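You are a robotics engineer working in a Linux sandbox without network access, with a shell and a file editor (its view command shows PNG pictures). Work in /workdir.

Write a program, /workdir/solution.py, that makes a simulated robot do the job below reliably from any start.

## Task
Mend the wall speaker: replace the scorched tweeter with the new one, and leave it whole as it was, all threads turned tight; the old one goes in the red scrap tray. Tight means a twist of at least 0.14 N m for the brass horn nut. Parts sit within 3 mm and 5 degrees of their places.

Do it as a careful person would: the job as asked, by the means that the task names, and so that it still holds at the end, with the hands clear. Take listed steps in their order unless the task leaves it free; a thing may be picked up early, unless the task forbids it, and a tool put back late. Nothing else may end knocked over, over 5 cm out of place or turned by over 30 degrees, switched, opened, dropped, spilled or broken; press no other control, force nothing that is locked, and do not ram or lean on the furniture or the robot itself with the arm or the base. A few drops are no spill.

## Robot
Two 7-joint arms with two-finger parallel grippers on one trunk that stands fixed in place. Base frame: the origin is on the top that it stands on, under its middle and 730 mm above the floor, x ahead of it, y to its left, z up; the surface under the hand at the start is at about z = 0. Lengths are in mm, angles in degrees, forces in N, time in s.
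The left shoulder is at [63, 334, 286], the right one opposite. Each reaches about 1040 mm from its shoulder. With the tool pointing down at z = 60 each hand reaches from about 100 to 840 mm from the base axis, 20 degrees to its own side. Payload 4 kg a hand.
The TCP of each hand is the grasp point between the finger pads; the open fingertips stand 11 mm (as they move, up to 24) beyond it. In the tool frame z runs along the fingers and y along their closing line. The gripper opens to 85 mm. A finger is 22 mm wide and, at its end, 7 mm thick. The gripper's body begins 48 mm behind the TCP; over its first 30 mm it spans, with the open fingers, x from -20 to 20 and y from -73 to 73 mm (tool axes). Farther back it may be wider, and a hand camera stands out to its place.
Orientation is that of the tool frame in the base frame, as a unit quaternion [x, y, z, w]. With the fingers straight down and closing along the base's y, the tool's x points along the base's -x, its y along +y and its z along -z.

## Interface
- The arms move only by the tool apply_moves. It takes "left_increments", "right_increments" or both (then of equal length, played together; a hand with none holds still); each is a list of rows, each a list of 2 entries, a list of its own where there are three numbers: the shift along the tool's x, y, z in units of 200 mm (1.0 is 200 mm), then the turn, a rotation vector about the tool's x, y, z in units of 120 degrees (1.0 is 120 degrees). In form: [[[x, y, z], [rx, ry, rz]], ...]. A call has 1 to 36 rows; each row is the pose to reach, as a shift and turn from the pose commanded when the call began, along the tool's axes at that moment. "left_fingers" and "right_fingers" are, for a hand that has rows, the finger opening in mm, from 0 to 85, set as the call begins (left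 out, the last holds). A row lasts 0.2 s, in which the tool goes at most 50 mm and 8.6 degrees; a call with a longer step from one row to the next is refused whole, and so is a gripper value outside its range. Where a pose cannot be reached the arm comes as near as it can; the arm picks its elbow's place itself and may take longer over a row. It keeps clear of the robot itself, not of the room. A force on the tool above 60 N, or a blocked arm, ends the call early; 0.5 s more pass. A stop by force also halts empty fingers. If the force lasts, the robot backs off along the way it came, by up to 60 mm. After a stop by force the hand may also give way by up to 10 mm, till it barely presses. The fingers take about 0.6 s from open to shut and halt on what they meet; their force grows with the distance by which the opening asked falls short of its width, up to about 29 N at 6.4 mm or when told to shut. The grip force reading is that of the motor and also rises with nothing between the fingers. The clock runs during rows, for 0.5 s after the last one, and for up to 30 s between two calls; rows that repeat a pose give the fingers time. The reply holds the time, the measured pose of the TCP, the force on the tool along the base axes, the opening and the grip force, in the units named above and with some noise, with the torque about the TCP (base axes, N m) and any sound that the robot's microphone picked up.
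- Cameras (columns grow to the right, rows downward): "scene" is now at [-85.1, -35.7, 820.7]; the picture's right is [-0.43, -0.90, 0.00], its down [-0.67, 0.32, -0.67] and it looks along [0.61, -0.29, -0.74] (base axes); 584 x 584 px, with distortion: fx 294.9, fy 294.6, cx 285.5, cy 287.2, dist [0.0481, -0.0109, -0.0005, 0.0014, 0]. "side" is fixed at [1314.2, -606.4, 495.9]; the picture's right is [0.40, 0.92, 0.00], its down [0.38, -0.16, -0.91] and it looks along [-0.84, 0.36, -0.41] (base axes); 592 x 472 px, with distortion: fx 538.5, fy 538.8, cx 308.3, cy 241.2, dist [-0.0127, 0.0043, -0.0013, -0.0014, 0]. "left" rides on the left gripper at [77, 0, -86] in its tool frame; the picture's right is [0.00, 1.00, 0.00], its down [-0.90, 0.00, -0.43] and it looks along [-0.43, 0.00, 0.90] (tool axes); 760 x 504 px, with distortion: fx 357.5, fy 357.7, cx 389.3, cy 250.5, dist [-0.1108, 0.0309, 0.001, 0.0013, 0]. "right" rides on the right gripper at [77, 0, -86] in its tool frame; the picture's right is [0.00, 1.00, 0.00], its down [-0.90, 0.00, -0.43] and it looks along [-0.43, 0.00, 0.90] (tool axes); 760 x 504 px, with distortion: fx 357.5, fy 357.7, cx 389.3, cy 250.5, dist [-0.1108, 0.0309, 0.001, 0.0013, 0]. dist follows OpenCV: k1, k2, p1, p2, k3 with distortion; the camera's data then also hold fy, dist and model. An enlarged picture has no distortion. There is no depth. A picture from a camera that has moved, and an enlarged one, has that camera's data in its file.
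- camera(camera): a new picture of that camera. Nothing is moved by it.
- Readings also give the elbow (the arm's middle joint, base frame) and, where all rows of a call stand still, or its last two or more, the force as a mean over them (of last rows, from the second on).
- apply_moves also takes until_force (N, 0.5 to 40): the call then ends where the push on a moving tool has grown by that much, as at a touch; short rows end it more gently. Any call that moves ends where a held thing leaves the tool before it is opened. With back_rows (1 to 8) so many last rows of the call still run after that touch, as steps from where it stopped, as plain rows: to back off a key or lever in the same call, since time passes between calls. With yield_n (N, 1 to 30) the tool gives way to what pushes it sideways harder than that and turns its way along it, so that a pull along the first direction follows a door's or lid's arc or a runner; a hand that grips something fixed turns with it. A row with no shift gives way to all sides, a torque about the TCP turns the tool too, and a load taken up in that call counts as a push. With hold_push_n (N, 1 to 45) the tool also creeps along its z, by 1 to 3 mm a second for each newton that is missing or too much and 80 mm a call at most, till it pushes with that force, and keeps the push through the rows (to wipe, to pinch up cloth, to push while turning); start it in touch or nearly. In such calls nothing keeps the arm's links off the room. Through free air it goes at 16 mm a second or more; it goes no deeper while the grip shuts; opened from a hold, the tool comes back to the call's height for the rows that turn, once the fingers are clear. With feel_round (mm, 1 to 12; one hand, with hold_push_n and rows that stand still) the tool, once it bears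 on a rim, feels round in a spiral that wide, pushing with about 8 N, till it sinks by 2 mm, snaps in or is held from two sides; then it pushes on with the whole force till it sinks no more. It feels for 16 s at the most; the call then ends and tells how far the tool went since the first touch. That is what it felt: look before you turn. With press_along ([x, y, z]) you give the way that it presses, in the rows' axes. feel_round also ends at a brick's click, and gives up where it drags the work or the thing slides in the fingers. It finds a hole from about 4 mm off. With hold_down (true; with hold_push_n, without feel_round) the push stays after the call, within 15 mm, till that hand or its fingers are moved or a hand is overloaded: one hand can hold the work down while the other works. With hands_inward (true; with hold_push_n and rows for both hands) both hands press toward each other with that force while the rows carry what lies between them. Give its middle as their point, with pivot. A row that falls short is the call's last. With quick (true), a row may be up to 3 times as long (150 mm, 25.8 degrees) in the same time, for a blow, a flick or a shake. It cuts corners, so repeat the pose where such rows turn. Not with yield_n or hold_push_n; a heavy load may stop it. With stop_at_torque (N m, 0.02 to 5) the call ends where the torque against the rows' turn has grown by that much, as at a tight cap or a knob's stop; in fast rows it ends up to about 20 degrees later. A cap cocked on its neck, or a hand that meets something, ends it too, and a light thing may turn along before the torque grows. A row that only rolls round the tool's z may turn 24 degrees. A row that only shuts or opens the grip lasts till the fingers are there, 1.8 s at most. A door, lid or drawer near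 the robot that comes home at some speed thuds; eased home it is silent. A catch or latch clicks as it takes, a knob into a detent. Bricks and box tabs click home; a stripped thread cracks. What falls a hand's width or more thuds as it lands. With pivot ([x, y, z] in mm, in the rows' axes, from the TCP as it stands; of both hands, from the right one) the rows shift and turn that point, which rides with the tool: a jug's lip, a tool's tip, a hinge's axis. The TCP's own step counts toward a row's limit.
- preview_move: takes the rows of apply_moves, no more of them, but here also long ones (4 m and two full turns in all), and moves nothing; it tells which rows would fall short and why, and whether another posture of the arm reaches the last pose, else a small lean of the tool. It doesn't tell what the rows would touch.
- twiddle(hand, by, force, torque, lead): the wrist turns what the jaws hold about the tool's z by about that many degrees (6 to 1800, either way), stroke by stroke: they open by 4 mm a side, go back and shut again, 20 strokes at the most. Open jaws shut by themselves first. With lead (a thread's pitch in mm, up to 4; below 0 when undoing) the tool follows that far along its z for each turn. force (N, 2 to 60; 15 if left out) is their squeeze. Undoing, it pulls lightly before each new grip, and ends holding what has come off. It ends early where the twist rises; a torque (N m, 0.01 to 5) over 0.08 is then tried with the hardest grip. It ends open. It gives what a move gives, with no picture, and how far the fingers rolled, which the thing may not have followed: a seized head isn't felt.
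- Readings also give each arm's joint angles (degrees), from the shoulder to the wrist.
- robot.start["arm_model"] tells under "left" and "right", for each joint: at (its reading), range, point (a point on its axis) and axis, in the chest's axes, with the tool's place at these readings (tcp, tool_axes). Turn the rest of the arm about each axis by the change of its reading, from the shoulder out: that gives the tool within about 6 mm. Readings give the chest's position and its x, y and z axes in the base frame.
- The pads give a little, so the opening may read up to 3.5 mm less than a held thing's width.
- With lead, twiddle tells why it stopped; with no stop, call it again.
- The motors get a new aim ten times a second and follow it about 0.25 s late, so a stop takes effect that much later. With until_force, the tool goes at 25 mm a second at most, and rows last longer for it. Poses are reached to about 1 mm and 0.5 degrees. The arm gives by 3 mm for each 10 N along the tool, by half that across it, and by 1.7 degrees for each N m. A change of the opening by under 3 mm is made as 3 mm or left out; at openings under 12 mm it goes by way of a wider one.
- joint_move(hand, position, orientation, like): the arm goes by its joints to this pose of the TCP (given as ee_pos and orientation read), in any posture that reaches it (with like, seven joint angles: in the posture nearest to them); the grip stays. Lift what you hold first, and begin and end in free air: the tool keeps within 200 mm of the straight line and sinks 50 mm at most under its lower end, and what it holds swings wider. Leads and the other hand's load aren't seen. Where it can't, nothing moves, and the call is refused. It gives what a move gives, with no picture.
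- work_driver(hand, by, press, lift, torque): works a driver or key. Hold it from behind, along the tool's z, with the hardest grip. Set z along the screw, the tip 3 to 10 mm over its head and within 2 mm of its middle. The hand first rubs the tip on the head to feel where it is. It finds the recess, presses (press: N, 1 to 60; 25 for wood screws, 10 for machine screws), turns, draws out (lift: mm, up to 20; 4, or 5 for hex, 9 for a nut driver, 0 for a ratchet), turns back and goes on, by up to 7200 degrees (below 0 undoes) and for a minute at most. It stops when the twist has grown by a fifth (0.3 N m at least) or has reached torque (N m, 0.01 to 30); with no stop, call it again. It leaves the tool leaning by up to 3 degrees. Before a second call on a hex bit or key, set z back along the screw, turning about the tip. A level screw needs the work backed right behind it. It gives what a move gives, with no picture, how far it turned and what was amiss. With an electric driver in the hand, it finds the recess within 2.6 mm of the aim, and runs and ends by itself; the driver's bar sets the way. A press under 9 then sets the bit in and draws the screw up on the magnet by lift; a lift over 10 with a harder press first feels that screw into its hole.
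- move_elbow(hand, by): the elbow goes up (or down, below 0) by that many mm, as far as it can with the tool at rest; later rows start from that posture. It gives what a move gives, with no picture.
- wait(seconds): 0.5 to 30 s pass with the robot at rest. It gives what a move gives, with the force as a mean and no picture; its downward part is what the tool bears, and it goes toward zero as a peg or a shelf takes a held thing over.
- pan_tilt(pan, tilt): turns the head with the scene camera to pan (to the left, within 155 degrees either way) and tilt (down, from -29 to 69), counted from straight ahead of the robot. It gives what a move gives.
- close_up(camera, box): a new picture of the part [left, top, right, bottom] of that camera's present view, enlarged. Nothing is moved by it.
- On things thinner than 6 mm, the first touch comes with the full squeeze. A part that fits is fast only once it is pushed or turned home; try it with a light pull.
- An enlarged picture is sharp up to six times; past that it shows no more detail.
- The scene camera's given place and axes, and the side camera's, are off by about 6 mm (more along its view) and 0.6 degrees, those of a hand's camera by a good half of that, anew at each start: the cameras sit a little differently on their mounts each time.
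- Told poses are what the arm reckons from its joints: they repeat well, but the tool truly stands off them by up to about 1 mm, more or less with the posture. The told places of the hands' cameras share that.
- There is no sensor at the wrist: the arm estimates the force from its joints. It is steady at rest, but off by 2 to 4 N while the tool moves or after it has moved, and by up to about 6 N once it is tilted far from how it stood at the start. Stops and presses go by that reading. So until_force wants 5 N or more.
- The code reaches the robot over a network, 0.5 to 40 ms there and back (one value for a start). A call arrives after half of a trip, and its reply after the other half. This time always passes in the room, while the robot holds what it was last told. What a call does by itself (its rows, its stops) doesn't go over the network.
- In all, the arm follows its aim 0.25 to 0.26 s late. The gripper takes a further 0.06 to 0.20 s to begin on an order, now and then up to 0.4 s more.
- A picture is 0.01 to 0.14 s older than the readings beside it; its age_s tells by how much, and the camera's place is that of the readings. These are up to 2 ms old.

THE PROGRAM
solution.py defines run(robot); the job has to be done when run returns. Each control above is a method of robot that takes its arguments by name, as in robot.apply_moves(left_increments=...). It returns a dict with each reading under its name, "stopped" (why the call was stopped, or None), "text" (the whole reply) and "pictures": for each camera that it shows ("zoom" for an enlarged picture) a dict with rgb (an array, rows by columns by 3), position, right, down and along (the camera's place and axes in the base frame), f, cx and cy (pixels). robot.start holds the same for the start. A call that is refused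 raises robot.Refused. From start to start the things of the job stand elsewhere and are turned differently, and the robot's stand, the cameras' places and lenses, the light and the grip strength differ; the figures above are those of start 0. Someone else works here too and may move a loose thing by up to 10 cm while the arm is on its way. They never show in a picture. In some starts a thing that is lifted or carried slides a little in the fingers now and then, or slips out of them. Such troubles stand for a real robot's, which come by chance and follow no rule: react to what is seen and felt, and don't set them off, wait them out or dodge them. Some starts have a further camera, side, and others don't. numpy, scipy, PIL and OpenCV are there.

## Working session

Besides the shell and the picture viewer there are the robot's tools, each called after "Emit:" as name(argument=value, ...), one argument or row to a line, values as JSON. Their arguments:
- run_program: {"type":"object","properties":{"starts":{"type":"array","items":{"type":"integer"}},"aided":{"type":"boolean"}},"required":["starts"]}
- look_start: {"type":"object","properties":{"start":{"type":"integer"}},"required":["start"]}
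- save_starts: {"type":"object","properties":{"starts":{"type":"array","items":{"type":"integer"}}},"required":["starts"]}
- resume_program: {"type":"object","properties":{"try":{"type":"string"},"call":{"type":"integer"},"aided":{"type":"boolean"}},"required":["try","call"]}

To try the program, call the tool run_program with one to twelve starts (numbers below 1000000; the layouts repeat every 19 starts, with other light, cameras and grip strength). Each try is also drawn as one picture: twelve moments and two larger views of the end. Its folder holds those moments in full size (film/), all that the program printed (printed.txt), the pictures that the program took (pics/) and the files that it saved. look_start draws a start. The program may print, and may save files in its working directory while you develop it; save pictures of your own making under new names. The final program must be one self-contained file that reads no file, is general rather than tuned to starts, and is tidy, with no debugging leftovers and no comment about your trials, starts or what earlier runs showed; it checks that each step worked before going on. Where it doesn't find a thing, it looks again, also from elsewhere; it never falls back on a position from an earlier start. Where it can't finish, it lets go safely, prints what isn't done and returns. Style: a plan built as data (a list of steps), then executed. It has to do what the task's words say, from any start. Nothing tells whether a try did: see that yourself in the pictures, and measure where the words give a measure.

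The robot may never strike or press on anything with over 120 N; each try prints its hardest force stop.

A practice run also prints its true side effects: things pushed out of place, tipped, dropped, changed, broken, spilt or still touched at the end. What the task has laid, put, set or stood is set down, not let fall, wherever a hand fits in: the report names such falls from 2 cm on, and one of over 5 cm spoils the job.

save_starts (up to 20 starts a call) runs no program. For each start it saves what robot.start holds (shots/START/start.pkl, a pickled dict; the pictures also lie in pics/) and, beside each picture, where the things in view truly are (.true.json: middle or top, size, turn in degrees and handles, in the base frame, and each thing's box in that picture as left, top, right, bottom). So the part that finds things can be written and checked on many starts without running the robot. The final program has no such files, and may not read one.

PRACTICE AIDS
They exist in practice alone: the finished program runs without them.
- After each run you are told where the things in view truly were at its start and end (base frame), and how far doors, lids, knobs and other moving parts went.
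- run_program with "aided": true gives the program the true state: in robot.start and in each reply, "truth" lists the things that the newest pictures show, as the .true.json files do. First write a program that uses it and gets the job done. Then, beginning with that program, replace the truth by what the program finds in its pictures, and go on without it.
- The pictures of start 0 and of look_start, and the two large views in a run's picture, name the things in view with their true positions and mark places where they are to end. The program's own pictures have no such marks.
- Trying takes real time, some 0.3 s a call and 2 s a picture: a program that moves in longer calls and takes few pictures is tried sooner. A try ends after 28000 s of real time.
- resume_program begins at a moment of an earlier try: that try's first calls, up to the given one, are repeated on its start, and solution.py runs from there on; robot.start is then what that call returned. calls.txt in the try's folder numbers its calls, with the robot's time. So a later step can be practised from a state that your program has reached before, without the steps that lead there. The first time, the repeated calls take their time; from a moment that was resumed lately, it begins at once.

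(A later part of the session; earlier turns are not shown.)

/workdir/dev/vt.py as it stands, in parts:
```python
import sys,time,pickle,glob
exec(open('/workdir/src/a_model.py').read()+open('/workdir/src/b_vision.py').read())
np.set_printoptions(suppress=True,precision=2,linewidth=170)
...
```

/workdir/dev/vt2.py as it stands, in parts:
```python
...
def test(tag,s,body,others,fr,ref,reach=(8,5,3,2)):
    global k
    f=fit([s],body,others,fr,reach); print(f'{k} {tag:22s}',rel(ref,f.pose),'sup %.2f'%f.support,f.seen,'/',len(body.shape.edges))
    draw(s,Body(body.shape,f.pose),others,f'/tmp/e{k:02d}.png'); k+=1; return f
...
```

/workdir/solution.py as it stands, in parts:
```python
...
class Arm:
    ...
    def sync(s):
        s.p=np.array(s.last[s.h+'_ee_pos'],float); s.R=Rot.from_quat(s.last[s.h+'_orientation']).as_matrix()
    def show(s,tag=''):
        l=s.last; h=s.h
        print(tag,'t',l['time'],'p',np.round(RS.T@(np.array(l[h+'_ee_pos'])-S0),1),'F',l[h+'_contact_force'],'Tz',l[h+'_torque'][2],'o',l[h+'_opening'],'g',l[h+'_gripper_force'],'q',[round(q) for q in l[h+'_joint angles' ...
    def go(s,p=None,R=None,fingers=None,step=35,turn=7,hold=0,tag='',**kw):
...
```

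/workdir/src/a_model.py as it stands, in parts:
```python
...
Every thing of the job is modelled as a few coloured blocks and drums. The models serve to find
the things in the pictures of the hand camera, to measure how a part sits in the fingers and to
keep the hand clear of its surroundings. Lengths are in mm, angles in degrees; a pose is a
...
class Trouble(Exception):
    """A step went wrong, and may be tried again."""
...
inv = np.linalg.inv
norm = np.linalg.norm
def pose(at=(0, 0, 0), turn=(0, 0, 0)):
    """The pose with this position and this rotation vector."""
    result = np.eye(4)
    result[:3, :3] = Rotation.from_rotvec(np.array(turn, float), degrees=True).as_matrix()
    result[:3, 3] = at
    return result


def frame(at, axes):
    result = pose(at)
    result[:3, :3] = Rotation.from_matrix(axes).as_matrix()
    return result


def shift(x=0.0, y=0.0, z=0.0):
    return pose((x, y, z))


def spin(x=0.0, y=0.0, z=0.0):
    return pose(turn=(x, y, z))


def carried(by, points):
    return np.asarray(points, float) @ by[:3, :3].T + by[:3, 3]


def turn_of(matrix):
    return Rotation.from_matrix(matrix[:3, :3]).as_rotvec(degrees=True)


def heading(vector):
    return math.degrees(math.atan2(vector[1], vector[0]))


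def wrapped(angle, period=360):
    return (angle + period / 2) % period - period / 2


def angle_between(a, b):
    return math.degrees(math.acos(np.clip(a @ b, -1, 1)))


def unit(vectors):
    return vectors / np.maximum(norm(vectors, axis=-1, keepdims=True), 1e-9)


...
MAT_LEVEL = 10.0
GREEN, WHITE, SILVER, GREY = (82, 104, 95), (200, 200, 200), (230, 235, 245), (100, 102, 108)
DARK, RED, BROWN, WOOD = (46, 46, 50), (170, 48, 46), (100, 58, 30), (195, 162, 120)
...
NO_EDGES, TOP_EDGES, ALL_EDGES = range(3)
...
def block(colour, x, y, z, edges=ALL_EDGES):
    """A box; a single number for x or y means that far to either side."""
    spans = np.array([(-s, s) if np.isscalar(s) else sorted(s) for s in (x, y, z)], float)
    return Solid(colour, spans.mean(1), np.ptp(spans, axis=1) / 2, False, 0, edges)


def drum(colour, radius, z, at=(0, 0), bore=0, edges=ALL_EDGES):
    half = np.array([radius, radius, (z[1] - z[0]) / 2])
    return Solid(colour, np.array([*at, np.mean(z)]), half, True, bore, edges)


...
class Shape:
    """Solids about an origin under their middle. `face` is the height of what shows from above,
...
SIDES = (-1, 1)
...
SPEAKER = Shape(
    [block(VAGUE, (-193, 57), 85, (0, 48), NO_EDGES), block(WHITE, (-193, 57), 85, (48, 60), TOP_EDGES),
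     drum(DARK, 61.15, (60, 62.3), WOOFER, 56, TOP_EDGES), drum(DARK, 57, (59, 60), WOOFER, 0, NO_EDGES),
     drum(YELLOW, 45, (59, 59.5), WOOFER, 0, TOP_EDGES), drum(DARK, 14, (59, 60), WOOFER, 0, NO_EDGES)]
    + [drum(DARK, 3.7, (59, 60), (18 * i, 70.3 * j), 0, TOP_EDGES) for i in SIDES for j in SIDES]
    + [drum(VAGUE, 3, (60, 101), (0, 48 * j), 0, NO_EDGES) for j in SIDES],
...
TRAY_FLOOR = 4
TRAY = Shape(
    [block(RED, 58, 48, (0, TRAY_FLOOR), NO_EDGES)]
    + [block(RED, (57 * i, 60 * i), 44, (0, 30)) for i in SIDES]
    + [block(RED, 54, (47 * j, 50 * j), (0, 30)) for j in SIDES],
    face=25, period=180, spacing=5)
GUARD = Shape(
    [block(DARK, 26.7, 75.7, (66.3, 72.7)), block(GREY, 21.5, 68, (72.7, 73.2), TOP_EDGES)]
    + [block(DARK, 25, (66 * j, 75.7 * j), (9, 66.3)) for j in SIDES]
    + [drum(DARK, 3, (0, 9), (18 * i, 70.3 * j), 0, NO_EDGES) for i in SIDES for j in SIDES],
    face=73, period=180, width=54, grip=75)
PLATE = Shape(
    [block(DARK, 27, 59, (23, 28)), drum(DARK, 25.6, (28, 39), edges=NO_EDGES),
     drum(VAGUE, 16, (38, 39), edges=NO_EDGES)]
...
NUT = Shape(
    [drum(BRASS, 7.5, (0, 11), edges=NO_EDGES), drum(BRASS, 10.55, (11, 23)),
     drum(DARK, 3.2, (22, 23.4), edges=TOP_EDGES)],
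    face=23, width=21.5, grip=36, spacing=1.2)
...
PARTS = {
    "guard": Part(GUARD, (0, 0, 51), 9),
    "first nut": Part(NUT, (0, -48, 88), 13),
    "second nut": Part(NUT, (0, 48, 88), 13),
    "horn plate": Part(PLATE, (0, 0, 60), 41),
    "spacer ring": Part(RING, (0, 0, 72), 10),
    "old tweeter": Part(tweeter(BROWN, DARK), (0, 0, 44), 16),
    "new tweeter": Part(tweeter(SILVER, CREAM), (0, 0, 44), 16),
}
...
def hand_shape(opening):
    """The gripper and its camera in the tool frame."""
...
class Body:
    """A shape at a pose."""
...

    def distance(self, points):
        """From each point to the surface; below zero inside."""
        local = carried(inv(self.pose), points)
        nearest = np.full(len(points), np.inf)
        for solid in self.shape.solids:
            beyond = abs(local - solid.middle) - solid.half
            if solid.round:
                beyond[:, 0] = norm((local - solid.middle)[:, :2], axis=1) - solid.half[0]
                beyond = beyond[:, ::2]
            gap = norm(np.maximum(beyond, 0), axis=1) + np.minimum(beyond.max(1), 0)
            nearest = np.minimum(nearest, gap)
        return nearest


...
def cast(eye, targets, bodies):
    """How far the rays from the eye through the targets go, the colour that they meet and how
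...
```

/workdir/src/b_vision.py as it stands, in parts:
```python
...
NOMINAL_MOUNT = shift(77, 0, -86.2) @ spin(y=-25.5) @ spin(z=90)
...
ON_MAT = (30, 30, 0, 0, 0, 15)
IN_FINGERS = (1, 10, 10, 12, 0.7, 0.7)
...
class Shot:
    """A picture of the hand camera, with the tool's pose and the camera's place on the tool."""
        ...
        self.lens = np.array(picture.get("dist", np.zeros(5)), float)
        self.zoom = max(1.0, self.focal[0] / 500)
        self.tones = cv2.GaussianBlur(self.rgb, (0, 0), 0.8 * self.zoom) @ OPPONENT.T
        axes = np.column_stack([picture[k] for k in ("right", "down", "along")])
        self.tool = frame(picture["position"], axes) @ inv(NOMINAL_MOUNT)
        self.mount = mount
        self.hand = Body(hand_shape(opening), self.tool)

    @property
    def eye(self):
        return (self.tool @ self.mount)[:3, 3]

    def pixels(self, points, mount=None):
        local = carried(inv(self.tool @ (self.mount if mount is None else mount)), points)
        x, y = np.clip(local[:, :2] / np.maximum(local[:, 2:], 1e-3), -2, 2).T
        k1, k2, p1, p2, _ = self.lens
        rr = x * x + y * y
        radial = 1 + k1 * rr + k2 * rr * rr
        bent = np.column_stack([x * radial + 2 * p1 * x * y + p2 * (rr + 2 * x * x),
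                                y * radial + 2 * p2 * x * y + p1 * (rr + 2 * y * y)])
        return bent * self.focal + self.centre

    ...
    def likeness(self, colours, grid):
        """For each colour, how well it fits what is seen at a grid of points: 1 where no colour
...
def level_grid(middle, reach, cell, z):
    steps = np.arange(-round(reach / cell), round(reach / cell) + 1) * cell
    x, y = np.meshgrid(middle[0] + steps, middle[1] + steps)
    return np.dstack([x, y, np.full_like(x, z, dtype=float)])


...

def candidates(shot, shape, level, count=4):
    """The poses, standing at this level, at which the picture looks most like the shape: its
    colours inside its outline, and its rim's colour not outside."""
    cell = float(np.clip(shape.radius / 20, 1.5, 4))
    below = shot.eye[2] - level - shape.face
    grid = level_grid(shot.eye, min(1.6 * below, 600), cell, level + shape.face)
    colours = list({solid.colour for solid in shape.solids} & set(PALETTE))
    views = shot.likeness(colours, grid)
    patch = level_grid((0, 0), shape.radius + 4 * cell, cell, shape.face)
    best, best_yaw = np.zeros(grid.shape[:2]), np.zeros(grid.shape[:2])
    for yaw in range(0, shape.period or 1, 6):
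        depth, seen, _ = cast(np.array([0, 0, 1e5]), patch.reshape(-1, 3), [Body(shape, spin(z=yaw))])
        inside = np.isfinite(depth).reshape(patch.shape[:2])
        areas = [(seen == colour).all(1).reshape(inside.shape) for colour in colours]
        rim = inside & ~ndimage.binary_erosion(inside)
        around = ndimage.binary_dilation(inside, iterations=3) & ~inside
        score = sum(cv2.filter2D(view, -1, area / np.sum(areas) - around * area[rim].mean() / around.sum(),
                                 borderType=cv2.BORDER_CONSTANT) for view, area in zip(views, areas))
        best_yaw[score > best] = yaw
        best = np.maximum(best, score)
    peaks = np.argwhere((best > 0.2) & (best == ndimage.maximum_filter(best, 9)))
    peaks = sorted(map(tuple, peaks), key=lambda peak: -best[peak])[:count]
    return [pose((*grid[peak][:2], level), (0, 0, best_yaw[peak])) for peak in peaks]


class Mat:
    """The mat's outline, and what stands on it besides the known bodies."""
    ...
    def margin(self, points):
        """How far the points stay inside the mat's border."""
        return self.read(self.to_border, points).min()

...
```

View /tmp/z.png

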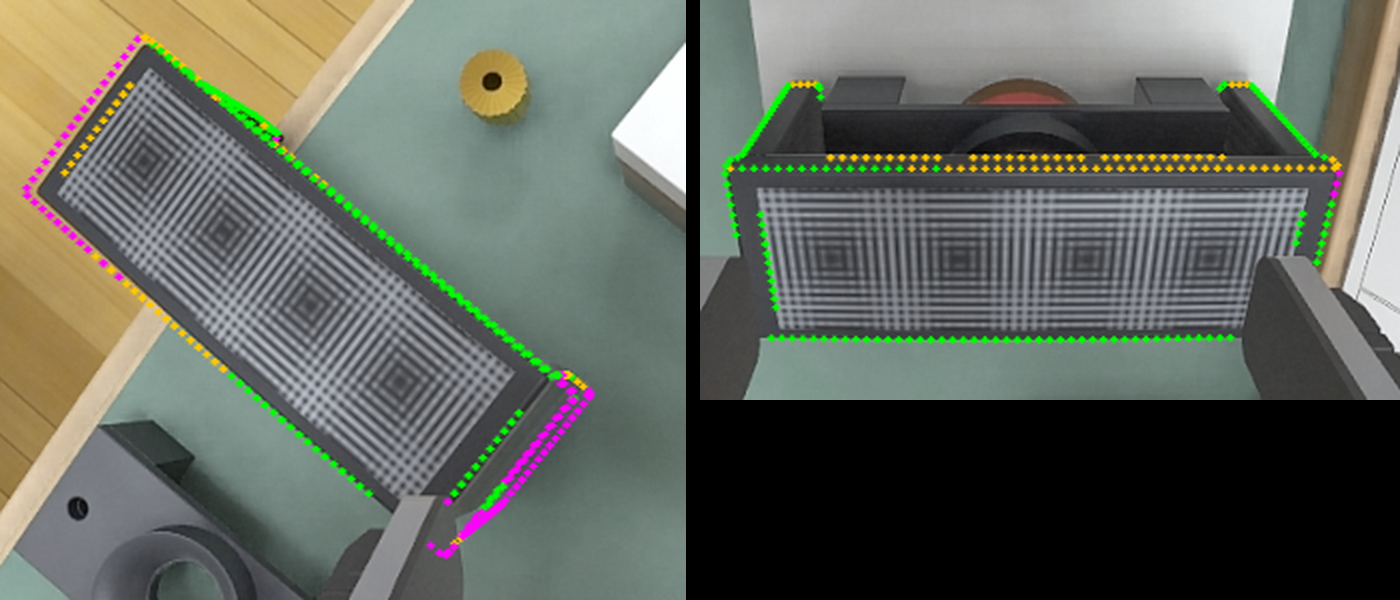

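```bash
cd /workdir/src; python - <<'E'
a=open('a_model.py').read()
i,j=a.index('TRAY = Shape('),a.index('PLATE = Shape(')
a=a[:i]+'''TRAY = Shape(
    [block(RED, 57, 47, (3, TRAY_FLOOR), NO_EDGES)]
    + [block(RED, (56 * i, 59 * i), 45, (3, 31)) for i in SIDES]
    + [block(RED, 55, (46 * j, 49 * j), (3, 31)) for j in SIDES],
    face=25, period=180, spacing=5)
GUARD = Shape(
    [block(DARK, 26.7, 75.8, (66.8, 72.7)), block(GREY, 21.4, 68, (72.7, 74.3), NO_EDGES),
     block(GREY, 16, 68, (72.7, 74.3), TOP_EDGES)]
    + [block(DARK, 24, (65.5 * j, 75.5 * j), (9, 66.8)) for j in SIDES]
    + [drum(DARK, 3, (0, 9), (18 * i, 70.3 * j), 0, NO_EDGES) for i in SIDES for j in SIDES],
    face=73, period=180, width=54, grip=75)
'''+a[j:]
a=a.replace('''def unit(vectors):''','''def between(start, goal, share):
    """The pose that lies this share of the way from start to goal."""
    step = inv(start) @ goal
    return start @ pose(share * step[:3, 3], share * turn_of(step))


def aimed(point, yaw, tilt=0, back=0):
    """The tool pointing down at a point from `back` away, with its x along the heading `yaw`
    and its fingers tilted that way by `tilt`."""
    return shift(*point) @ spin(z=yaw) @ spin(x=180) @ spin(y=tilt) @ shift(z=-back)


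def unit(vectors):''')
a=a.replace('''    def distance(self, points):
        """From each point to the surface; below zero inside."""''','''    @property
    def points(self):
        return carried(self.pose, self.shape.points)

    def distance(self, points):
        """From each point to the surface; below zero inside."""''')
open('a_model.py','w').write(a)
b=open('b_vision.py').read()
b=b.replace('''def candidates(shot, shape, level, count=4):
    """The poses, standing at this level, at which the picture looks most like the shape: its
    colours inside its outline, and its rim's colour not outside."""''','''def sure(found, shape):
    return found.support > 0.55 and found.seen > 0.1 * len(shape.edges)


def candidates(shot, shape, level, others, count=6):
    """The poses, standing at this level, at which the picture looks most like the shape: its
    colours inside its outline, and its rim's colour not outside."""''')
b=b.replace('''    views = shot.likeness(colours, grid)
''','''    coarse = grid[::3, ::3].reshape(-1, 3)
    hidden = cast(shot.eye, coarse, [*others, shot.hand])[0] < norm(coarse - shot.eye, axis=1)
    hidden = hidden.reshape(grid[::3, ::3].shape[:2]).repeat(3, 0).repeat(3, 1)[:len(grid), :len(grid)]
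    views = [view * ~hidden for view in shot.likeness(colours, grid)]
''')
open('b_vision.py','w').write(b)
E
cat > c_arm.py <<'E'
# ------------------------------------------------------------------------------------------ arm

class Arm:
    """One arm: its moves, its readings and its camera."""

    def __init__(self, robot, hand):
        self.robot, self.hand, self.reply = robot, hand, robot.start
        model = robot.start["arm_model"][hand]
        joints = np.array([*model["point"], model["tcp"]])
        self.shoulder = np.array(robot.start["chest position"]) + (*joints[0, :2], joints[1, 2])
        self.links = norm(np.diff(joints[1::2], axis=0), axis=1)
        self.bias = np.zeros(3)
        self.aim = self.pose
        self.load = 0
        self.mount, self.balance = NOMINAL_MOUNT, np.ones(3)
        self.whole_view = None

    def read(self, what):
        return self.reply[f"{self.hand}_{what}"]

    @property
    def pose(self):
        axes = Rotation.from_quat(self.read("orientation")).as_matrix()
        return frame(np.array(self.read("ee_pos")) + self.bias, axes)

    def bearing(self, point):
        return heading(point - self.shoulder)

    def wrist(self, tool):
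        return carried(tool, (0, 0, -self.links[2])) - self.shoulder

    def reaches(self, tool):
        wrist = self.wrist(tool)
        return (380 < norm(wrist) < self.links[:2].sum() - 22
                and abs(wrapped(heading(tool[:3, 0]) - heading(wrist))) < 135)

    def posture(self, tool):
        """Joint angles for this pose with the elbow straight up."""
        upper, lower, _ = self.links
        wrist = self.wrist(tool)
        span = min(norm(wrist), upper + lower - 1)
        outward = unit(wrist * (1, 1, 0))
        lift = math.acos((upper ** 2 + span ** 2 - lower ** 2) / (2 * upper * span))
        shoulder = 90 - math.degrees(math.asin(wrist[2] / norm(wrist)) + lift)
        elbow = math.degrees(math.acos((span ** 2 - upper ** 2 - lower ** 2) / (2 * upper * lower)))
        tilt = math.degrees(math.asin(tool[:3, 2] @ outward))
        return [heading(wrist), shoulder, 0, elbow, 0, 180 - shoulder - elbow - tilt,
                wrapped(heading(tool[:3, 0]) - heading(wrist))]

    def call(self, control, goal=None, **arguments):
        """Run a control of the robot, keep track of the commanded pose, and notice a lost load."""
        self.reply = getattr(self.robot, control)(**arguments)
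        self.aim = self.pose if goal is None or self.reply["stopped"] else goal
        if self.read("opening") < self.load - 6 and self.load:
            raise Trouble("the part has slipped from the fingers")
        return self.reply["stopped"]

    def move(self, goal, stride=30, rest=0, opening=None, **options):
        """Go straight to a pose, `stride` in a row. Returns why it stopped short, if it did."""
        start, step = self.aim, inv(self.aim) @ goal
        count = max(1, math.ceil(norm(step[:3, 3]) / stride), math.ceil(norm(turn_of(step)) / 7))
        path = [between(start, goal, min(k / count, 1)) for k in range(1, count + rest + 1)]
        if opening is not None:
            options[f"{self.hand}_fingers"] = float(min(opening, 85))
        for first in range(0, len(path), 36):
            leg = path[first:first + 36]
            steps = [inv(self.aim) @ row for row in leg]
            options[f"{self.hand}_increments"] = [
                [(row[:3, 3] / 200).tolist(), (turn_of(row) / 120).tolist()] for row in steps]
            if self.call("apply_moves", leg[-1], **options):
                return self.reply["stopped"]
        return None

    def go(self, goal, **options):
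        """A move through free air, which has to arrive."""
        stopped = self.move(goal, **options)
        if stopped or norm(self.pose[:3, 3] - goal[:3, 3]) > 6:
            self.aim = self.pose
            raise Trouble(f"the hand did not arrive: {stopped or 'out of reach'}")

    def swing(self, goal):
        """Go to a pose by the joints, into the posture with the elbow up."""
        self.call("joint_move", goal, hand=self.hand, position=(goal[:3, 3] - self.bias).tolist(),
                  orientation=Rotation.from_matrix(goal[:3, :3]).as_quat().tolist(),
                  like=self.posture(goal))

    def centre(self, goal):
        """Go to a pose, and take out what is left of the sideways error."""
        self.go(goal, stride=10, rest=2)
        for _ in range(3):
            error = (goal - self.pose)[:2, 3]
            if norm(error) < 0.4:
                break
            self.go(shift(*error) @ self.aim, rest=2)
        self.aim[:2, 3] = goal[:2, 3]

    def feel_to(self, goal, force=5):
        """Go slowly until the hand touches. Tells whether it did; a stop counts as a touch only
        if the hand gets no farther when it tries again."""
        reached = None
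        while self.move(goal, stride=2.5, until_force=force):
            left = norm(goal[:3, 3] - self.pose[:3, 3])
            if reached is not None and left > reached - 1.2:
                return True
            reached = left
        return False

    def fingers(self, opening):
        self.load = 0
        self.move(self.aim, opening=opening, rest=1)

    def twiddle(self, by, lead, **options):
        return self.call("twiddle", hand=self.hand, by=by, lead=lead, force=20, **options)

    def look(self, at=None):
        """A picture of the hand camera, enlarged about some points if they are small in it."""
        picture = None
        if at is not None:
            pixels = self.whole_view.pixels(carried(self.whole_view.tool @ inv(self.pose), at))
            size = np.array(self.whole_view.rgb.shape[1::-1])
            share = max(0.3, ((np.ptp(pixels, axis=0) + 70) / size).max())
            if share < 0.7:
                corner = np.clip(pixels.min(0) + np.ptp(pixels, axis=0) / 2 - share * size / 2,
                                 0, size - share * size)
                box = [int(side) for side in (*corner, *(corner + share * size))]
                picture = self.robot.close_up(camera=self.hand, box=box)["pictures"]["zoom"]
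        whole = picture is None
        if whole:
            picture = self.robot.camera(camera=self.hand)["pictures"][self.hand]
        shot = Shot(picture, self.mount, self.balance, self.read("opening"))
        if whole:
            self.whole_view = shot
        self.bias += 0.3 * (shot.tool - self.pose)[:3, 3]
        return shot


E
cat > d_job.py <<'E'
# ------------------------------------------------------------------------------------------ job

THREAD_PITCH = 1.0
THREAD_LENGTH = 6.5
TWISTS = (0.22, 0.18)
# Where to aim beside the measured place when a part does not go in at once.
OFFSETS = [(0, 0), (0, 0)] + [(r * math.cos(a), r * math.sin(a))
                              for r, a0 in ((1.2, 0), (2.2, np.pi / 4))
                              for a in a0 + np.pi / 2 * np.array([1, 3, 0, 2])]


class Job:
    """What is known of the bench, and the steps of the repair."""

    def __init__(self, robot):
        head = robot.start["pictures"]["scene"]
        eye, gaze = np.array(head["position"], float), np.array(head["along"], float)
        self.gaze = eye + gaze * (MAT_LEVEL - eye[2]) / gaze[2]
        hands = ("right", "left") if self.gaze[1] < 0 else ("left", "right")
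        self.arm, self.idle_arm = (Arm(robot, hand) for hand in hands)
        self.speaker, self.tray, self.mat = Body(SPEAKER), Body(TRAY), None
        self.parts = {name: Body(part.shape) for name, part in PARTS.items()}
        self.fitted = set(PARTS) - {"new tweeter"}
        self.held = self.grip = self.grip_as_seen = None

    # What is where

    @property
    def yaw(self):
        """The tool's heading at the speaker: across it, the way that suits the wrist."""
        bearing = self.arm.bearing(self.speaker.pose[:3, 3])
        return bearing + wrapped(heading(self.speaker.pose[:3, 1]) - bearing, 180)

    def seat(self, name):
        return pose(carried(self.speaker.pose, PARTS[name].seat), (0, 0, self.yaw + 90))

    def move_speaker(self, place):
        self.speaker.pose = place
        for name in self.fitted:
            self.parts[name].pose = self.seat(name)

    def bodies(self, *without):
        """All that has a known place, but for these bodies."""
        if self.held:
            self.parts[self.held].pose = self.arm.pose @ self.grip
        return [body for body in (self.speaker, self.tray, *self.parts.values())
                if body.pose is not None and body not in without]

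    def room(self, points, *without):
        """How far the points stay from everything but these bodies."""
        things = self.bodies(*without) + [self.mat] * bool(self.mat)
        return min((thing.distance(points).min() for thing in things), default=np.inf)

    # Moving about

    def travel(self, goal, opening=None):
        """Go up, across and down to a pose, no higher than hand and load need to stay clear."""
        arm, load = self.arm, self.parts.get(self.held)
        points = hand_shape(max(arm.read("opening"), opening or 0)).points
        if load:
            points = np.vstack([points, carried(self.grip, load.shape.points)])
        askew = norm(turn_of(inv(arm.aim) @ goal)) > 70 or abs(arm.read("joint angles")[2]) > 35
        by_joints = askew and not load
        for level in range(210 if by_joints else 0 if load else 120, 420, 10):
            ends = [shift(z=max(0, level - end[2, 3])) @ end for end in (arm.aim, goal)]
            count = 3 + int(norm((ends[1] - ends[0])[:3, 3]) / 12)
            if all(self.room(carried(between(*ends, share), points), load) > 10
                   for share in np.linspace(0, 1, count)):
                break
        stride = 20 if load else 35
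        if ends[0][2, 3] > arm.aim[2, 3]:
            arm.move(ends[0], stride)
        if by_joints:
            arm.swing(ends[1])
        elif ends[1][2, 3] > goal[2, 3]:
            arm.move(ends[1], stride)
        arm.go(goal, stride=stride, rest=2, opening=opening)

    def look_down_on(self, point, back):
        """A picture of a place from this far, with the tool as upright as the reach allows."""
        bearing = self.arm.bearing(point)
        yaw = bearing if self.speaker.pose is None else self.yaw
        views = [aimed(point, yaw, 0, back)] + [aimed(point, bearing, t, back) for t in range(5, 61, 5)]
        view = next(filter(self.arm.reaches, views), None)
        if view is not None:
            self.travel(view, 85)
        return self.arm.look()

    def overviews(self):
        """Pictures of the bench from one place after another."""
        for x, y, back in ((-40, 0, 330), (-270, 0, 300), (200, 0, 330), (-130, 0, 250), (100, 0, 250)):
            yield self.look_down_on(carried(self.speaker.pose, (x, y, 0)), back)

    # Seeing things

    def see_speaker(self, shot):
        """Measure the speaker anew; tells how far it was from where it was thought to be."""
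        before = self.speaker.pose
        others = self.bodies(self.speaker)
        found = fit([shot], self.speaker, others, ON_MAT)
        if not sure(found, SPEAKER) or found.support < 0.75:
            found = self.find_speaker(shot)
            if not found:
                raise Trouble("the speaker is not in sight")
            found = fit([shot], Body(SPEAKER, shift(z=MAT_LEVEL - found.pose[2, 3]) @ found.pose),
                        [], ON_MAT)
        self.move_speaker(found.pose)
        return norm((found.pose - before)[:3, 3])

    def find_speaker(self, shot):
        best = None
        for guess in candidates(shot, SPEAKER, MAT_LEVEL, []):
            stack = [Body(PARTS[name].shape, guess @ shift(*PARTS[name].seat)) for name in self.fitted]
            found = fit([shot], Body(SPEAKER, guess), stack, (30, 30, 15, 0, 0, 15))
            if sure(found, SPEAKER) and found.support > (best.support if best else 0.8):
                best = found
        return best

    def see_standing(self, body, shots, level=MAT_LEVEL):
        """Look for a body standing at this level, first where it last was, then anywhere in the
        pictures. Tells how far it has moved; if it is not seen, its place is forgotten."""
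        before, body.pose = body.pose, None
        others = self.bodies()
        for shot in shots:
            for guesses in (lambda: [] if before is None else [shift(z=level - before[2, 3]) @ before],
                            lambda: candidates(shot, body.shape, level, others)):
                fits = [fit([shot], Body(body.shape, guess), others, ON_MAT) for guess in guesses()]
                fits = [found for found in fits if sure(found, body.shape)]
                if fits:
                    body.pose = max(fits, key=lambda found: found.seen * found.support).pose
                    return np.inf if before is None else norm((body.pose - before)[:3, 3])
        return np.inf

    def search(self, body, name):
        self.see_standing(body, self.overviews())
        if body.pose is None:
            raise Trouble(f"the {name} is not to be seen")

    def fit_in_fingers(self, shot, grip):
        body = self.parts[self.held]
        others = self.bodies(body)
        pivot = shift(z=body.shape.face)
        best = None
        for tilt in (0, 15, -15, 35, -35):
            guess = Body(body.shape, shot.tool @ grip @ pivot @ spin(x=tilt) @ inv(pivot))
            found = fit([shot], guess, others, IN_FINGERS, (20, 12, 8, 5, 3, 2, 2))
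            if best is None or found.support > best.support:
                best = found
            if best.support > 0.7:
                break
        if not sure(best, body.shape):
            raise Trouble(f"the {self.held} is not seen clearly in the fingers")
        return inv(shot.tool) @ best.pose

    def check_grip(self):
        """See whether the held part has slid in the fingers, and allow for it."""
        shape = self.parts[self.held].shape
        shot = self.arm.look(carried(self.arm.pose @ self.grip, shape.points))
        seen = self.fit_in_fingers(shot, self.grip_as_seen)
        then, now = (shot.pixels(carried(shot.tool @ grip, shape.points))
                     for grip in (self.grip_as_seen, seen))
        if np.median(norm(now - then, axis=1)) > 1.2 * shot.zoom:
            self.grip, self.grip_as_seen = self.grip @ inv(self.grip_as_seen) @ seen, seen

    # Taking and putting

    def best_grasp(self, name):
        """The yaw, tilt and opening with which the hand best gets at a part."""
        body = self.parts[name]
        shape = body.shape
        if name in self.fitted:
            return self.yaw, 0, shape.width + 15
        if shape.period:
            yaws = [heading(body.pose[:3, 1]) + turn for turn in (0, 180)]
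        else:
            yaws = [self.yaw + turn for turn in range(0, 360, 15)]
        options = sorted((0.2 * tilt + 0.03 * abs(wrapped(yaw - self.yaw)) + 0.2 * (24 - spare),
                          yaw, tilt, shape.width + spare)
                         for tilt in range(0, 61, 5) for yaw in yaws for spare in (24, 12))
        best, most = None, -np.inf
        for cost, yaw, tilt, opening in options:
            if 14 - cost < most:
                break
            poses = [self.grasp(body, yaw, tilt, back) for back in (0, 25, 50, 110)]
            if all(map(self.arm.reaches, poses)):
                hand = hand_shape(opening).points
                room = self.room(np.vstack([carried(tool, hand) for tool in poses]), body)
                if min(room, 14) - cost > most and room > 0:
                    best, most = (yaw, tilt, opening), min(room, 14) - cost
        if best is None:
            raise Trouble(f"the hand cannot get at the {name}")
        return best

    @staticmethod
    def grasp(body, yaw, tilt, back=0):
        waist = body.shape.face - 6
        if body.shape.period:
            yaw += wrapped(heading(body.pose[:3, 1]) - yaw, 180)
        return aimed(carried(body.pose, (0, 0, waist)), yaw, tilt,
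                     body.shape.grip - waist - tilt / 7 + back)

    def approach(self, name):
        """Bring the open fingers round a part, looking on the way. False if it has moved."""
        arm, body = self.arm, self.parts[name]

        def moved():
            if name in self.fitted:
                return self.see_speaker(arm.look())
            return self.see_standing(body, [arm.look()])

        if body.pose is None:
            self.search(body, name)
        yaw, tilt, opening = self.best_grasp(name)
        self.travel(self.grasp(body, yaw, tilt, 100), opening)
        if moved() > 12:
            return False
        arm.go(self.grasp(body, yaw, tilt, 32), rest=2)
        if moved() > 3:
            return False
        arm.centre(self.grasp(body, yaw, tilt, 30))
        if arm.feel_to(self.grasp(body, yaw, tilt), 6) or moved() > 2:
            arm.go(arm.aim @ shift(z=-40), stride=10)
            return False
        return True

    def close_on(self, name):
        """Shut the fingers on a part that still rests, and note how it sits in them."""
        arm, body = self.arm, self.parts[name]
        arm.fingers(0)
        if abs(arm.read("opening") - body.shape.width + 1) > 4:
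            raise Trouble(f"the fingers have missed the {name}")
        arm.load = arm.read("opening")
        if not body.shape.period:
            body.pose = pose(body.pose[:3, 3], (0, 0, heading(arm.pose[:3, 0]) + 90))
        self.held, self.grip = name, inv(arm.pose) @ body.pose
        self.fitted.discard(name)
        self.note_grip()

    def note_grip(self):
        """Measure the grip while the height of the held part is known."""
        body = self.parts[self.held]
        others = self.bodies(body)
        shot = self.arm.look(body.points)
        found = fit([shot], body, others, (3, 3, 0, 0, 0, 1), (8, 5, 3, 2, 2))
        if sure(found, body.shape):
            self.grip = inv(shot.tool) @ found.pose
        self.grip_as_seen = self.grip
        self.grip_as_seen = self.fit_in_fingers(shot, self.grip)

    def take(self, name):
        if self.held == name:
            return
        if not any(self.approach(name) for _ in range(5)):
            raise Trouble(f"the hand does not get round the {name}")
        from_seat = name in self.fitted
        if from_seat and PARTS[name].shape is NUT:
            self.unscrew(name)
        self.close_on(name)
        lift = shift(z=PARTS[name].entry + 8 if from_seat else 12) @ self.arm.aim
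        if self.arm.feel_to(lift, 8):
            raise Trouble(f"the {name} does not come away")

    def unscrew(self, name):
        arm, body = self.arm, self.parts[name]
        for _ in range(6):
            if "come off" in (arm.twiddle(-720, -THREAD_PITCH) or ""):
                body.pose = shift(*arm.pose[:3, 3]) @ shift(z=-NUT.grip)
                return
        raise Trouble(f"the {name} does not come off")

    def free_spot(self, name):
        """Where to stand the held part: near the seat, well inside the mat, with room for the
        hand now and later, and out of the hand's way to the other things."""
        body = self.parts[name]
        shape = body.shape
        hand = hand_shape(shape.width + 24).points
        needed = [self.grasp(other, self.yaw, 0) for key, other in self.parts.items()
                  if other is not body and other.pose is not None and key != "old tweeter"]
        needed.append(aimed(self.tray.pose[:3, 3], self.yaw, 0, 40))
        hands = [Body(hand_shape(76), tool) for tool in needed]
        seat = self.speaker.pose[:3, 3]
        places = level_grid(seat, 400, 16, MAT_LEVEL).reshape(-1, 3)
        places = places[self.mat.read(self.mat.to_border, places) > 40]
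        best, most = None, -np.inf
        for place in places[np.argsort(norm(places - seat, axis=1))]:
            spot = Body(shape, pose(place, (0, 0, self.yaw + 90)))
            room = min(self.mat.margin(spot.points), self.room(spot.points, body) - 5)
            later = self.grasp(spot, self.yaw, 0)
            if room <= most or not self.arm.reaches(shift(z=100) @ later):
                continue
            room = min(room, self.room(carried(later, hand), body),
                       *(other.distance(spot.points).min() + 10 for other in hands))
            for turn in (0, -30, -60, -90)[:1 if shape.period else 4]:
                now = spot.pose @ spin(z=turn) @ inv(self.grip)
                fits = min(room, self.room(carried(now, hand), body))
                if fits > most and self.arm.reaches(now):
                    best, most = spot.pose @ spin(z=turn), fits
            if most > 25:
                break
        if most < 2:
            raise Trouble(f"there is no room for the {name}")
        return best

    def release(self):
        """Open the fingers and draw the hand back."""
        arm, body = self.arm, self.parts[self.held]
        body.pose = arm.pose @ self.grip
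        self.held = None
        arm.fingers(body.shape.width + 14)
        arm.go(arm.aim @ shift(z=-30), stride=8)
        arm.go(arm.aim @ shift(z=-45), rest=2)

    def put(self, spot):
        """Stand the held part at a pose, and look whether it does."""
        arm, name = self.arm, self.held
        body = self.parts[name]
        self.travel(shift(z=15) @ spot @ inv(self.grip))
        self.check_grip()
        arm.go(shift(z=8) @ spot @ inv(self.grip), stride=10)
        touched = arm.feel_to(shift(z=-12) @ spot @ inv(self.grip))
        if not touched or (arm.pose @ self.grip)[2, 3] > spot[2, 3] + 5:
            raise Trouble(f"the {name} did not come to stand")
        self.release()
        body.pose = spot
        self.see_standing(body, [arm.look()], spot[2, 3])
        if body.pose is None:
            raise Trouble(f"the {name} is not where it was put")

    def insert(self, name, depth_left):
        """Lower the held part into its seat, till it is at most this far above it."""
        arm, entry = self.arm, PARTS[name].entry

        def tool(height, offset):
            return self.seat(name) @ shift(*offset, height) @ inv(self.grip)

        self.travel(tool(entry + 14, (0, 0)))
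        for offset in OFFSETS:
            self.see_speaker(arm.look())
            self.check_grip()
            if self.lean() > 12:
                raise Trouble(f"the {name} has turned in the fingers")
            arm.centre(tool(entry + 5, offset))
            arm.feel_to(tool(-4, offset))
            gap = (arm.pose @ self.grip - self.seat(name))[2, 3]
            if gap < depth_left + 3:
                return
            arm.go(shift(z=entry + 8 - gap) @ arm.aim, stride=5, rest=2)
        raise Trouble(f"the {name} does not go in")

    def lean(self):
        """How far the held part is from upright when the tool is."""
        return angle_between(self.grip[:3, 2], np.array([0, 0, -1.0]))

    def check_seated(self, name):
        body = self.parts[name]
        self.fitted.add(name)
        shot = self.arm.look()
        self.see_speaker(shot)
        found = fit([shot], body, self.bodies(body), (3, 0.3, 10, 10, 10, 5))
        error = inv(body.pose) @ found.pose
        if not sure(found, body.shape) or norm(error[:3, 3]) > 3 or norm(turn_of(error)) > 5:
            raise Trouble(f"the {name} does not sit right")

    # The steps

    def clear_the_way(self):
        """Raise both hands, gently at first, and put the idle one off to its own side."""
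        for arm in (self.arm, self.idle_arm):
            arm.move(shift(z=45) @ arm.aim, stride=4, yield_n=3)
            arm.aim = arm.pose
            arm.go(shift(z=max(0, 410 - arm.aim[2, 3])) @ arm.aim)
        idle = self.idle_arm
        idle.move(shift(y=0.7 * idle.shoulder[1] - idle.aim[1, 3]) @ idle.aim, until_force=15)

    def survey(self):
        """Find the speaker, learn from it how the camera sits, and chart what stands about."""
        arm = self.arm
        for x, y in ((0, 0), (0, 200), (0, -200), (-200, 0), (200, 0)):
            first = self.look_down_on(self.gaze + (x, y, 0), 380)
            found = self.find_speaker(first)
            if found:
                break
        else:
            raise Trouble("the speaker is not to be seen")
        self.move_speaker(shift(z=MAT_LEVEL - found.pose[2, 3]) @ found.pose)
        corners = carried(found.pose, [(x, y, 60) for x in (-183, -55, 47) for y in (-72, 72)])
        columns, rows = first.pixels(corners).round().astype(int).T
        white = np.median(first.rgb[rows.clip(0, len(first.rgb) - 1), columns.clip(0, 759)], axis=0)
        arm.balance = arm.balance * white.mean() / white

        shots = []
        for x, back, turn in ((-20, 280, 0), (20, 200, 65), (-50, 200, -90), (0, 200, -180), (-20, 200, 0)):
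            sense = math.copysign(1, wrapped(self.yaw - arm.bearing(found.pose[:3, 3])))
            self.travel(aimed(carried(self.speaker.pose, (x, 0, 0)), self.yaw + sense * turn, 0, back))
            shots.append(arm.look())
        found = fit(shots, self.speaker, self.bodies(self.speaker), ON_MAT, (20, 14, 8, 5, 3, 2, 2),
                    mount_freedom=(10, 10, 10, 2, 2, 2))
        if found.support < 0.85:
            raise Trouble("the views of the speaker do not agree")
        arm.mount = first.mount = found.mount
        self.move_speaker(found.pose)

        for body, name in ((self.tray, "scrap tray"), (self.parts["new tweeter"], "new tweeter")):
            self.see_standing(body, [*shots, first])
            if body.pose is None:
                self.search(body, name)
        self.mat = Mat([*shots, first], found.pose[:3, 3], self.bodies())

    def bring_near(self, name):
        """Stand a part where the upright hand can take it, unless it is there already."""
        if self.held or self.parts[name].pose is None or self.best_grasp(name)[1]:
            self.lay_aside(name)

    def lay_aside(self, name):
        self.take(name)
        self.put(self.free_spot(name))

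    def scrap(self, name):
        self.take(name)

        def spot():
            return pose(carried(self.tray.pose, (0, 0, TRAY_FLOOR)), (0, 0, self.yaw + 90))

        for _ in range(4):
            last = self.tray.pose
            self.travel(shift(z=60) @ spot() @ inv(self.grip))
            if self.see_standing(self.tray, [self.arm.look()]) < 4:
                return self.put(spot())
            if self.tray.pose is None:
                raise Trouble("the scrap tray is not where it was")
        raise Trouble("the scrap tray does not stand still")

    def take_upright(self, name):
        self.take(name)
        if self.lean() > 8:
            self.lay_aside(name)
            self.take(name)

    def fit_part(self, name):
        self.take_upright(name)
        self.insert(name, 0)
        self.release()
        self.check_seated(name)

    def screw_on(self, name):
        arm = self.arm
        self.take_upright(name)
        self.insert(name, THREAD_LENGTH)
        self.held, arm.load = None, 0
        self.fitted.add(name)
        for twist in (TWISTS[0],) * 4 + (TWISTS[1],):
            if "torque asked for" in (arm.twiddle(720, THREAD_PITCH, torque=twist) or ""):
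                break
        else:
            raise Trouble(f"the {name} does not get tight")
        arm.go(arm.aim @ shift(z=-30), stride=8)
        self.travel(self.grasp(Body(NUT, self.seat(name)), self.yaw, 0, 45))
        self.check_seated(name)

    def withdraw(self):
        self.travel(aimed(self.speaker.pose[:3, 3], self.yaw, 0, 280), 85)

    def recover(self):
        """Get into a state from which a step can begin again: fingers empty, hand up."""
        raise SystemExit


PLAN = [
    (Job.clear_the_way,),
    (Job.survey,),
    (Job.bring_near, "new tweeter"),
    (Job.lay_aside, "guard"),
    (Job.lay_aside, "first nut"),
    (Job.lay_aside, "second nut"),
    (Job.lay_aside, "horn plate"),
    (Job.lay_aside, "spacer ring"),
    (Job.scrap, "old tweeter"),
    (Job.fit_part, "new tweeter"),
    (Job.fit_part, "spacer ring"),
    (Job.fit_part, "horn plate"),
    (Job.screw_on, "first nut"),
    (Job.screw_on, "second nut"),
    (Job.fit_part, "guard"),
    (Job.withdraw,),
]
ATTEMPTS = 4


def describe(step):
    return " ".join([step[0].__name__.replace("_", " "), *step[1:]])


def run(robot):
    job = Job(robot)
    for index, step in enumerate(PLAN):
        try:
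            step[0](job, *step[1:])
        except (Trouble, robot.Refused) as trouble:
            print(f"{describe(step)}: {trouble}")
            print("Not done:", "; ".join(map(describe, PLAN[index:])))
            return
    print("The speaker is mended.")
E
cat > ../dev/debug.py <<'E'


# ======== development wrapper
import time, pickle, traceback
np.set_printoptions(suppress=True,precision=2,linewidth=200)
_log=open('log.txt','w'); _st={'pic':0,'call':0,'job':None,'fits':[]}
def _w(*a): print(*a,file=_log,flush=True)
def _S(T):
    j=_st['job']; B=j.speaker.pose if j and j.speaker.pose is not None else np.eye(4)
    B=B.copy(); B[2,3]=0; P=inv(B)@T
    return '[%.1f %.1f %.1f y%.1f t%.1f %.1f]'%(*P[:3,3],heading(P[:3,0]),*np.degrees(np.arcsin(P[2,:2].clip(-1,1))))
_call=Arm.call
def _callw(self,control,goal=None,**k):
    try: return _call(self,control,goal,**k)
    finally:
        _st['call']+=1; r=self.reply
        ex={a:b for a,b in k.items() if 'incr' not in a and a not in('hand','position','orientation','like')}
        extra=' '.join(l for l in r['text'].split('\n') if l.startswith(('sound','heard','fingers rolled')) or 'thud' in l or 'click' in l)
        _w(f"  c{_st['call']} t{r['time']:.0f}",control[:5],self.hand[0],_S(self.pose),'o%.1f'%self.read('opening'),'F',self.read('contact_force'),'q3 %d q7 %d'%tuple(self.read('joint angles')[2::4]),ex or '',('STOP '+r['stopped'][:90]) if r['stopped'] else '',extra)
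Arm.call=_callw
_look=Arm.look
def _lookw(self,at=None):
    s=_look(self,at); _st['pic']+=1; _st['call']+=1; s.n=_st['pic']; _w(f"  c{_st['call']} PIC {s.n} zoom {s.zoom:.1f}"); return s
Arm.look=_lookw
_fit=fit
def _name(shape):
    return next((n for n,p in PARTS.items() if p.shape is shape),'speaker' if shape is SPEAKER else 'tray' if shape is TRAY else '?')
def fit(shots,body,others,freedom,*a,**k):
    f=_fit(shots,body,others,freedom,*a,**k); d=inv(body.pose)@f.pose
    _w('      fit',_name(body.shape),'p%d'%getattr(shots[0],'n',0),_S(f.pose),'d',d[:3,3],turn_of(d),'sup %.2f'%f.support,f.seen,'free',''.join('1' if x else '0' for x in freedom))
    _st['fits'].append(dict(pic=getattr(shots[0],'n',0),name=_name(body.shape),guess=body.pose,pose=f.pose,freedom=freedom,mount=shots[0].mount,balance=_st['job'].arm.balance,opening=_st['job'].arm.read('opening'),others=[(_name(o.shape),o.pose) for o in others],support=f.support))
    return f
def _wrap(n):
    f=getattr(Job,n)
    def g(self,*a,**k):
        _st['job']=self; _w('>',n,*[x for x in a if isinstance(x,str)])
        try: r=f(self,*a,**k)
        except Exception as e: _w('! ',n,repr(e)); raise
        if n in('check_grip','note_grip'): _w('     grip',self.grip[:3,3],'lean %.1f'%self.lean(),'seen',self.grip_as_seen[:3,3])
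        if n=='best_grasp': _w('     ',r)
        if n=='free_spot': _w('     ',_S(r))
        if n=='survey': _w('     mount',(self.arm.mount-NOMINAL_MOUNT)[:3,3],'balance',self.arm.balance,'speaker',self.speaker.pose[:3,3],'bias',self.arm.bias)
        return r
    g.__name__=n; setattr(Job,n,g); return f,g
_m=dict(_wrap(n) for n in ('clear_the_way','survey','bring_near','lay_aside','scrap','fit_part','screw_on','withdraw','recover','approach','close_on','check_grip','note_grip','best_grasp','free_spot','put','insert','release','check_seated','search'))
PLAN[:]=[(_m.get(s[0],s[0]),*s[1:]) for s in PLAN]
_run=run
def run(robot):
    try: _run(robot)
    except BaseException: print(traceback.format_exc()[-1500:])
    pickle.dump(_st['fits'],open('fits.pkl','wb'))
E
cat > ../dev/build.sh <<'E'
cd /workdir; cat src/a_model.py src/b_vision.py src/c_arm.py src/d_job.py > solution.py
if [ "$1" != final ]; then cat dev/debug.py >> solution.py; fi
python -m py_compile solution.py
E
sh ../dev/build.sh
```

```text
(no output)
```

Emit:
run_program(
  starts=[0],
)

```text
start 0: the program ran to its end; ended at 8 s after 4 calls; force stops 0; side effects: none; picture: runs/015_start0/film.png
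truly, at the start (base frame, mm): new tweeter middle [801.0, -387.0, 29.0], turned 81.0 degrees; tweeter spacer ring middle [615.0, -406.0, 88.0], turned 135.0 degrees; horn plate middle [615.0, -406.0, 90.0], turned 135.0 degrees; brass horn nut middle [649.0, -372.0, 110.0], turned 135.0 degrees; brass horn nut middle [581.0, -440.0, 110.0], turned 135.0 degrees; tweeter guard middle [615.0, -406.0, 98.0], turned 135.0 degrees; scorched tweeter middle [615.0, -406.0, 73.0], turned 135.0 degrees; horn scrap top [408.0, -271.0, 14.0], turned 135.0 degrees; speaker leaflet middle [466.0, -595.0, 173.0], turned 135.0 degrees; repair work board middle [581.0, -479.0, 20.0], turned 135.0 degrees; red scrap tray middle [408.0, -271.0, 25.0], turned 135.0 degrees; wall speaker middle [663.0, -454.0, 61.0], turned 135.0 degrees
truly, at the end (base frame, mm): new tweeter middle [801.0, -387.0, 29.0], turned 81.0 degrees; tweeter spacer ring middle [615.0, -406.0, 88.0], turned 135.0 degrees; horn plate middle [615.0, -406.0, 90.0], turned 135.0 degrees; brass horn nut middle [649.0, -372.0, 110.0], turned 135.0 degrees; brass horn nut middle [581.0, -440.0, 110.0], turned 135.0 degrees; tweeter guard middle [615.0, -406.0, 98.0], turned 135.0 degrees; scorched tweeter middle [615.0, -406.0, 73.0], turned 135.0 degrees; horn scrap top [408.0, -271.0, 14.0], turned 135.0 degrees; speaker leaflet middle [466.0, -595.0, 173.0], turned 135.0 degrees; repair work board middle [581.0, -479.0, 20.0], turned 135.0 degrees
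clear the way: the hand did not arrive: out of reach
Not done: clear the way; survey; bring near new tweeter; lay aside guard; lay aside first nut; lay aside second nut; lay aside horn plate; lay aside spacer ring; scrap old tweeter; fit part new tweeter; fit part spacer ring; fit part horn plate; screw on first nut; screw on second nut; fit part guard; withdraw
```

```bash
cd /workdir; cat runs/015_start0/log.txt
```

```text
> clear_the_way
  c1 t3 apply r [406.0 -477.2 425.3 y-179.9 t-0.7 0.2] o85.2 F [-0.6, 1.1, -1.6] q3 37 q7 -150 {'yield_n': 3}  
  c2 t4 apply r [406.1 -477.2 425.1 y-179.8 t-0.7 0.2] o85.2 F [-0.7, 0.9, -1.6] q3 37 q7 -150   
  c3 t7 apply l [542.6 -17.3 353.3 y179.1 t0.3 0.2] o85.2 F [0.4, -0.1, 0.6] q3 -6 q7 143 {'yield_n': 3}  
  c4 t8 apply l [541.8 -16.7 400.6 y179.0 t0.2 -0.0] o85.2 F [0.9, -1.1, 0.8] q3 -4 q7 144   
!  clear_the_way Trouble('the hand did not arrive: out of reach')
```

```bash
cd /workdir/src; python - <<'E'
d=open('d_job.py').read()
i,j=d.index('        for arm in (self.arm, self.idle_arm):'),d.index('    def survey')
d=d[:i]+'''        arm, idle = self.arm, self.idle_arm
        arm.move(shift(z=45) @ arm.aim, stride=4, yield_n=3)
        arm.move(shift(z=max(0, 410 - arm.pose[2, 3])) @ arm.pose)
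        aside = idle.shoulder * (1, 0.7, 1) + (370, 0, 80)
        idle.move(frame(aside, idle.aim[:3, :3]), until_force=15)

'''+d[j:]
d=d.replace("Raise both hands, gently at first, and put the idle one off to its own side.","Raise the working hand, gently at first, and put the idle one off to its own side.")
open('d_job.py','w').write(d)
E
sh ../dev/build.sh
```

```text
(no output)
```

Emit:
run_program(
  starts=[0],
)

```text
start 0: the program ran to its end; ended at 639 s after 127 calls; force stops 0; side effects: horn plate is still touched; picture: runs/016_start0/film.png
truly, at the start (base frame, mm): new tweeter middle [801.0, -387.0, 29.0], turned 81.0 degrees; tweeter spacer ring middle [615.0, -406.0, 88.0], turned 135.0 degrees; horn plate middle [615.0, -406.0, 90.0], turned 135.0 degrees; brass horn nut middle [649.0, -372.0, 110.0], turned 135.0 degrees; brass horn nut middle [581.0, -440.0, 110.0], turned 135.0 degrees; tweeter guard middle [615.0, -406.0, 98.0], turned 135.0 degrees; scorched tweeter middle [615.0, -406.0, 73.0], turned 135.0 degrees; horn scrap top [408.0, -271.0, 14.0], turned 135.0 degrees; speaker leaflet middle [466.0, -595.0, 173.0], turned 135.0 degrees; repair work board middle [581.0, -479.0, 20.0], turned 135.0 degrees; red scrap tray middle [408.0, -271.0, 25.0], turned 135.0 degrees; wall speaker middle [663.0, -454.0, 61.0], turned 135.0 degrees
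truly, at the end (base frame, mm): new tweeter middle [550.0, -246.0, 29.0], turned 66.0 degrees; tweeter spacer ring middle [614.0, -406.0, 88.0], turned 135.0 degrees; horn plate middle [614.0, -406.0, 139.0], turned 135.0 degrees; brass horn nut middle [710.0, -311.0, 22.0], turned 134.0 degrees; brass horn nut middle [455.0, -166.0, 22.0], turned 129.0 degrees; tweeter guard middle [567.0, -230.0, 47.0], turned 135.0 degrees; scorched tweeter middle [615.0, -406.0, 73.0], turned 135.0 degrees; horn scrap top [408.0, -271.0, 14.0], turned 135.0 degrees; wall speaker middle [663.0, -454.0, 61.0], turned 135.0 degrees; repair work board middle [581.0, -479.0, 20.0], turned 135.0 degrees; speaker leaflet middle [466.0, -595.0, 173.0], turned 135.0 degrees; red scrap tray middle [408.0, -271.0, 25.0], turned 135.0 degrees; clip microphone box middle [444.0, 484.0, 16.0], turned 49.0 degrees
lay aside horn plate: there is no room for the horn plate
Not done: lay aside horn plate; lay aside spacer ring; scrap old tweeter; fit part new tweeter; fit part spacer ring; fit part horn plate; screw on first nut; screw on second nut; fit part guard; withdraw
```

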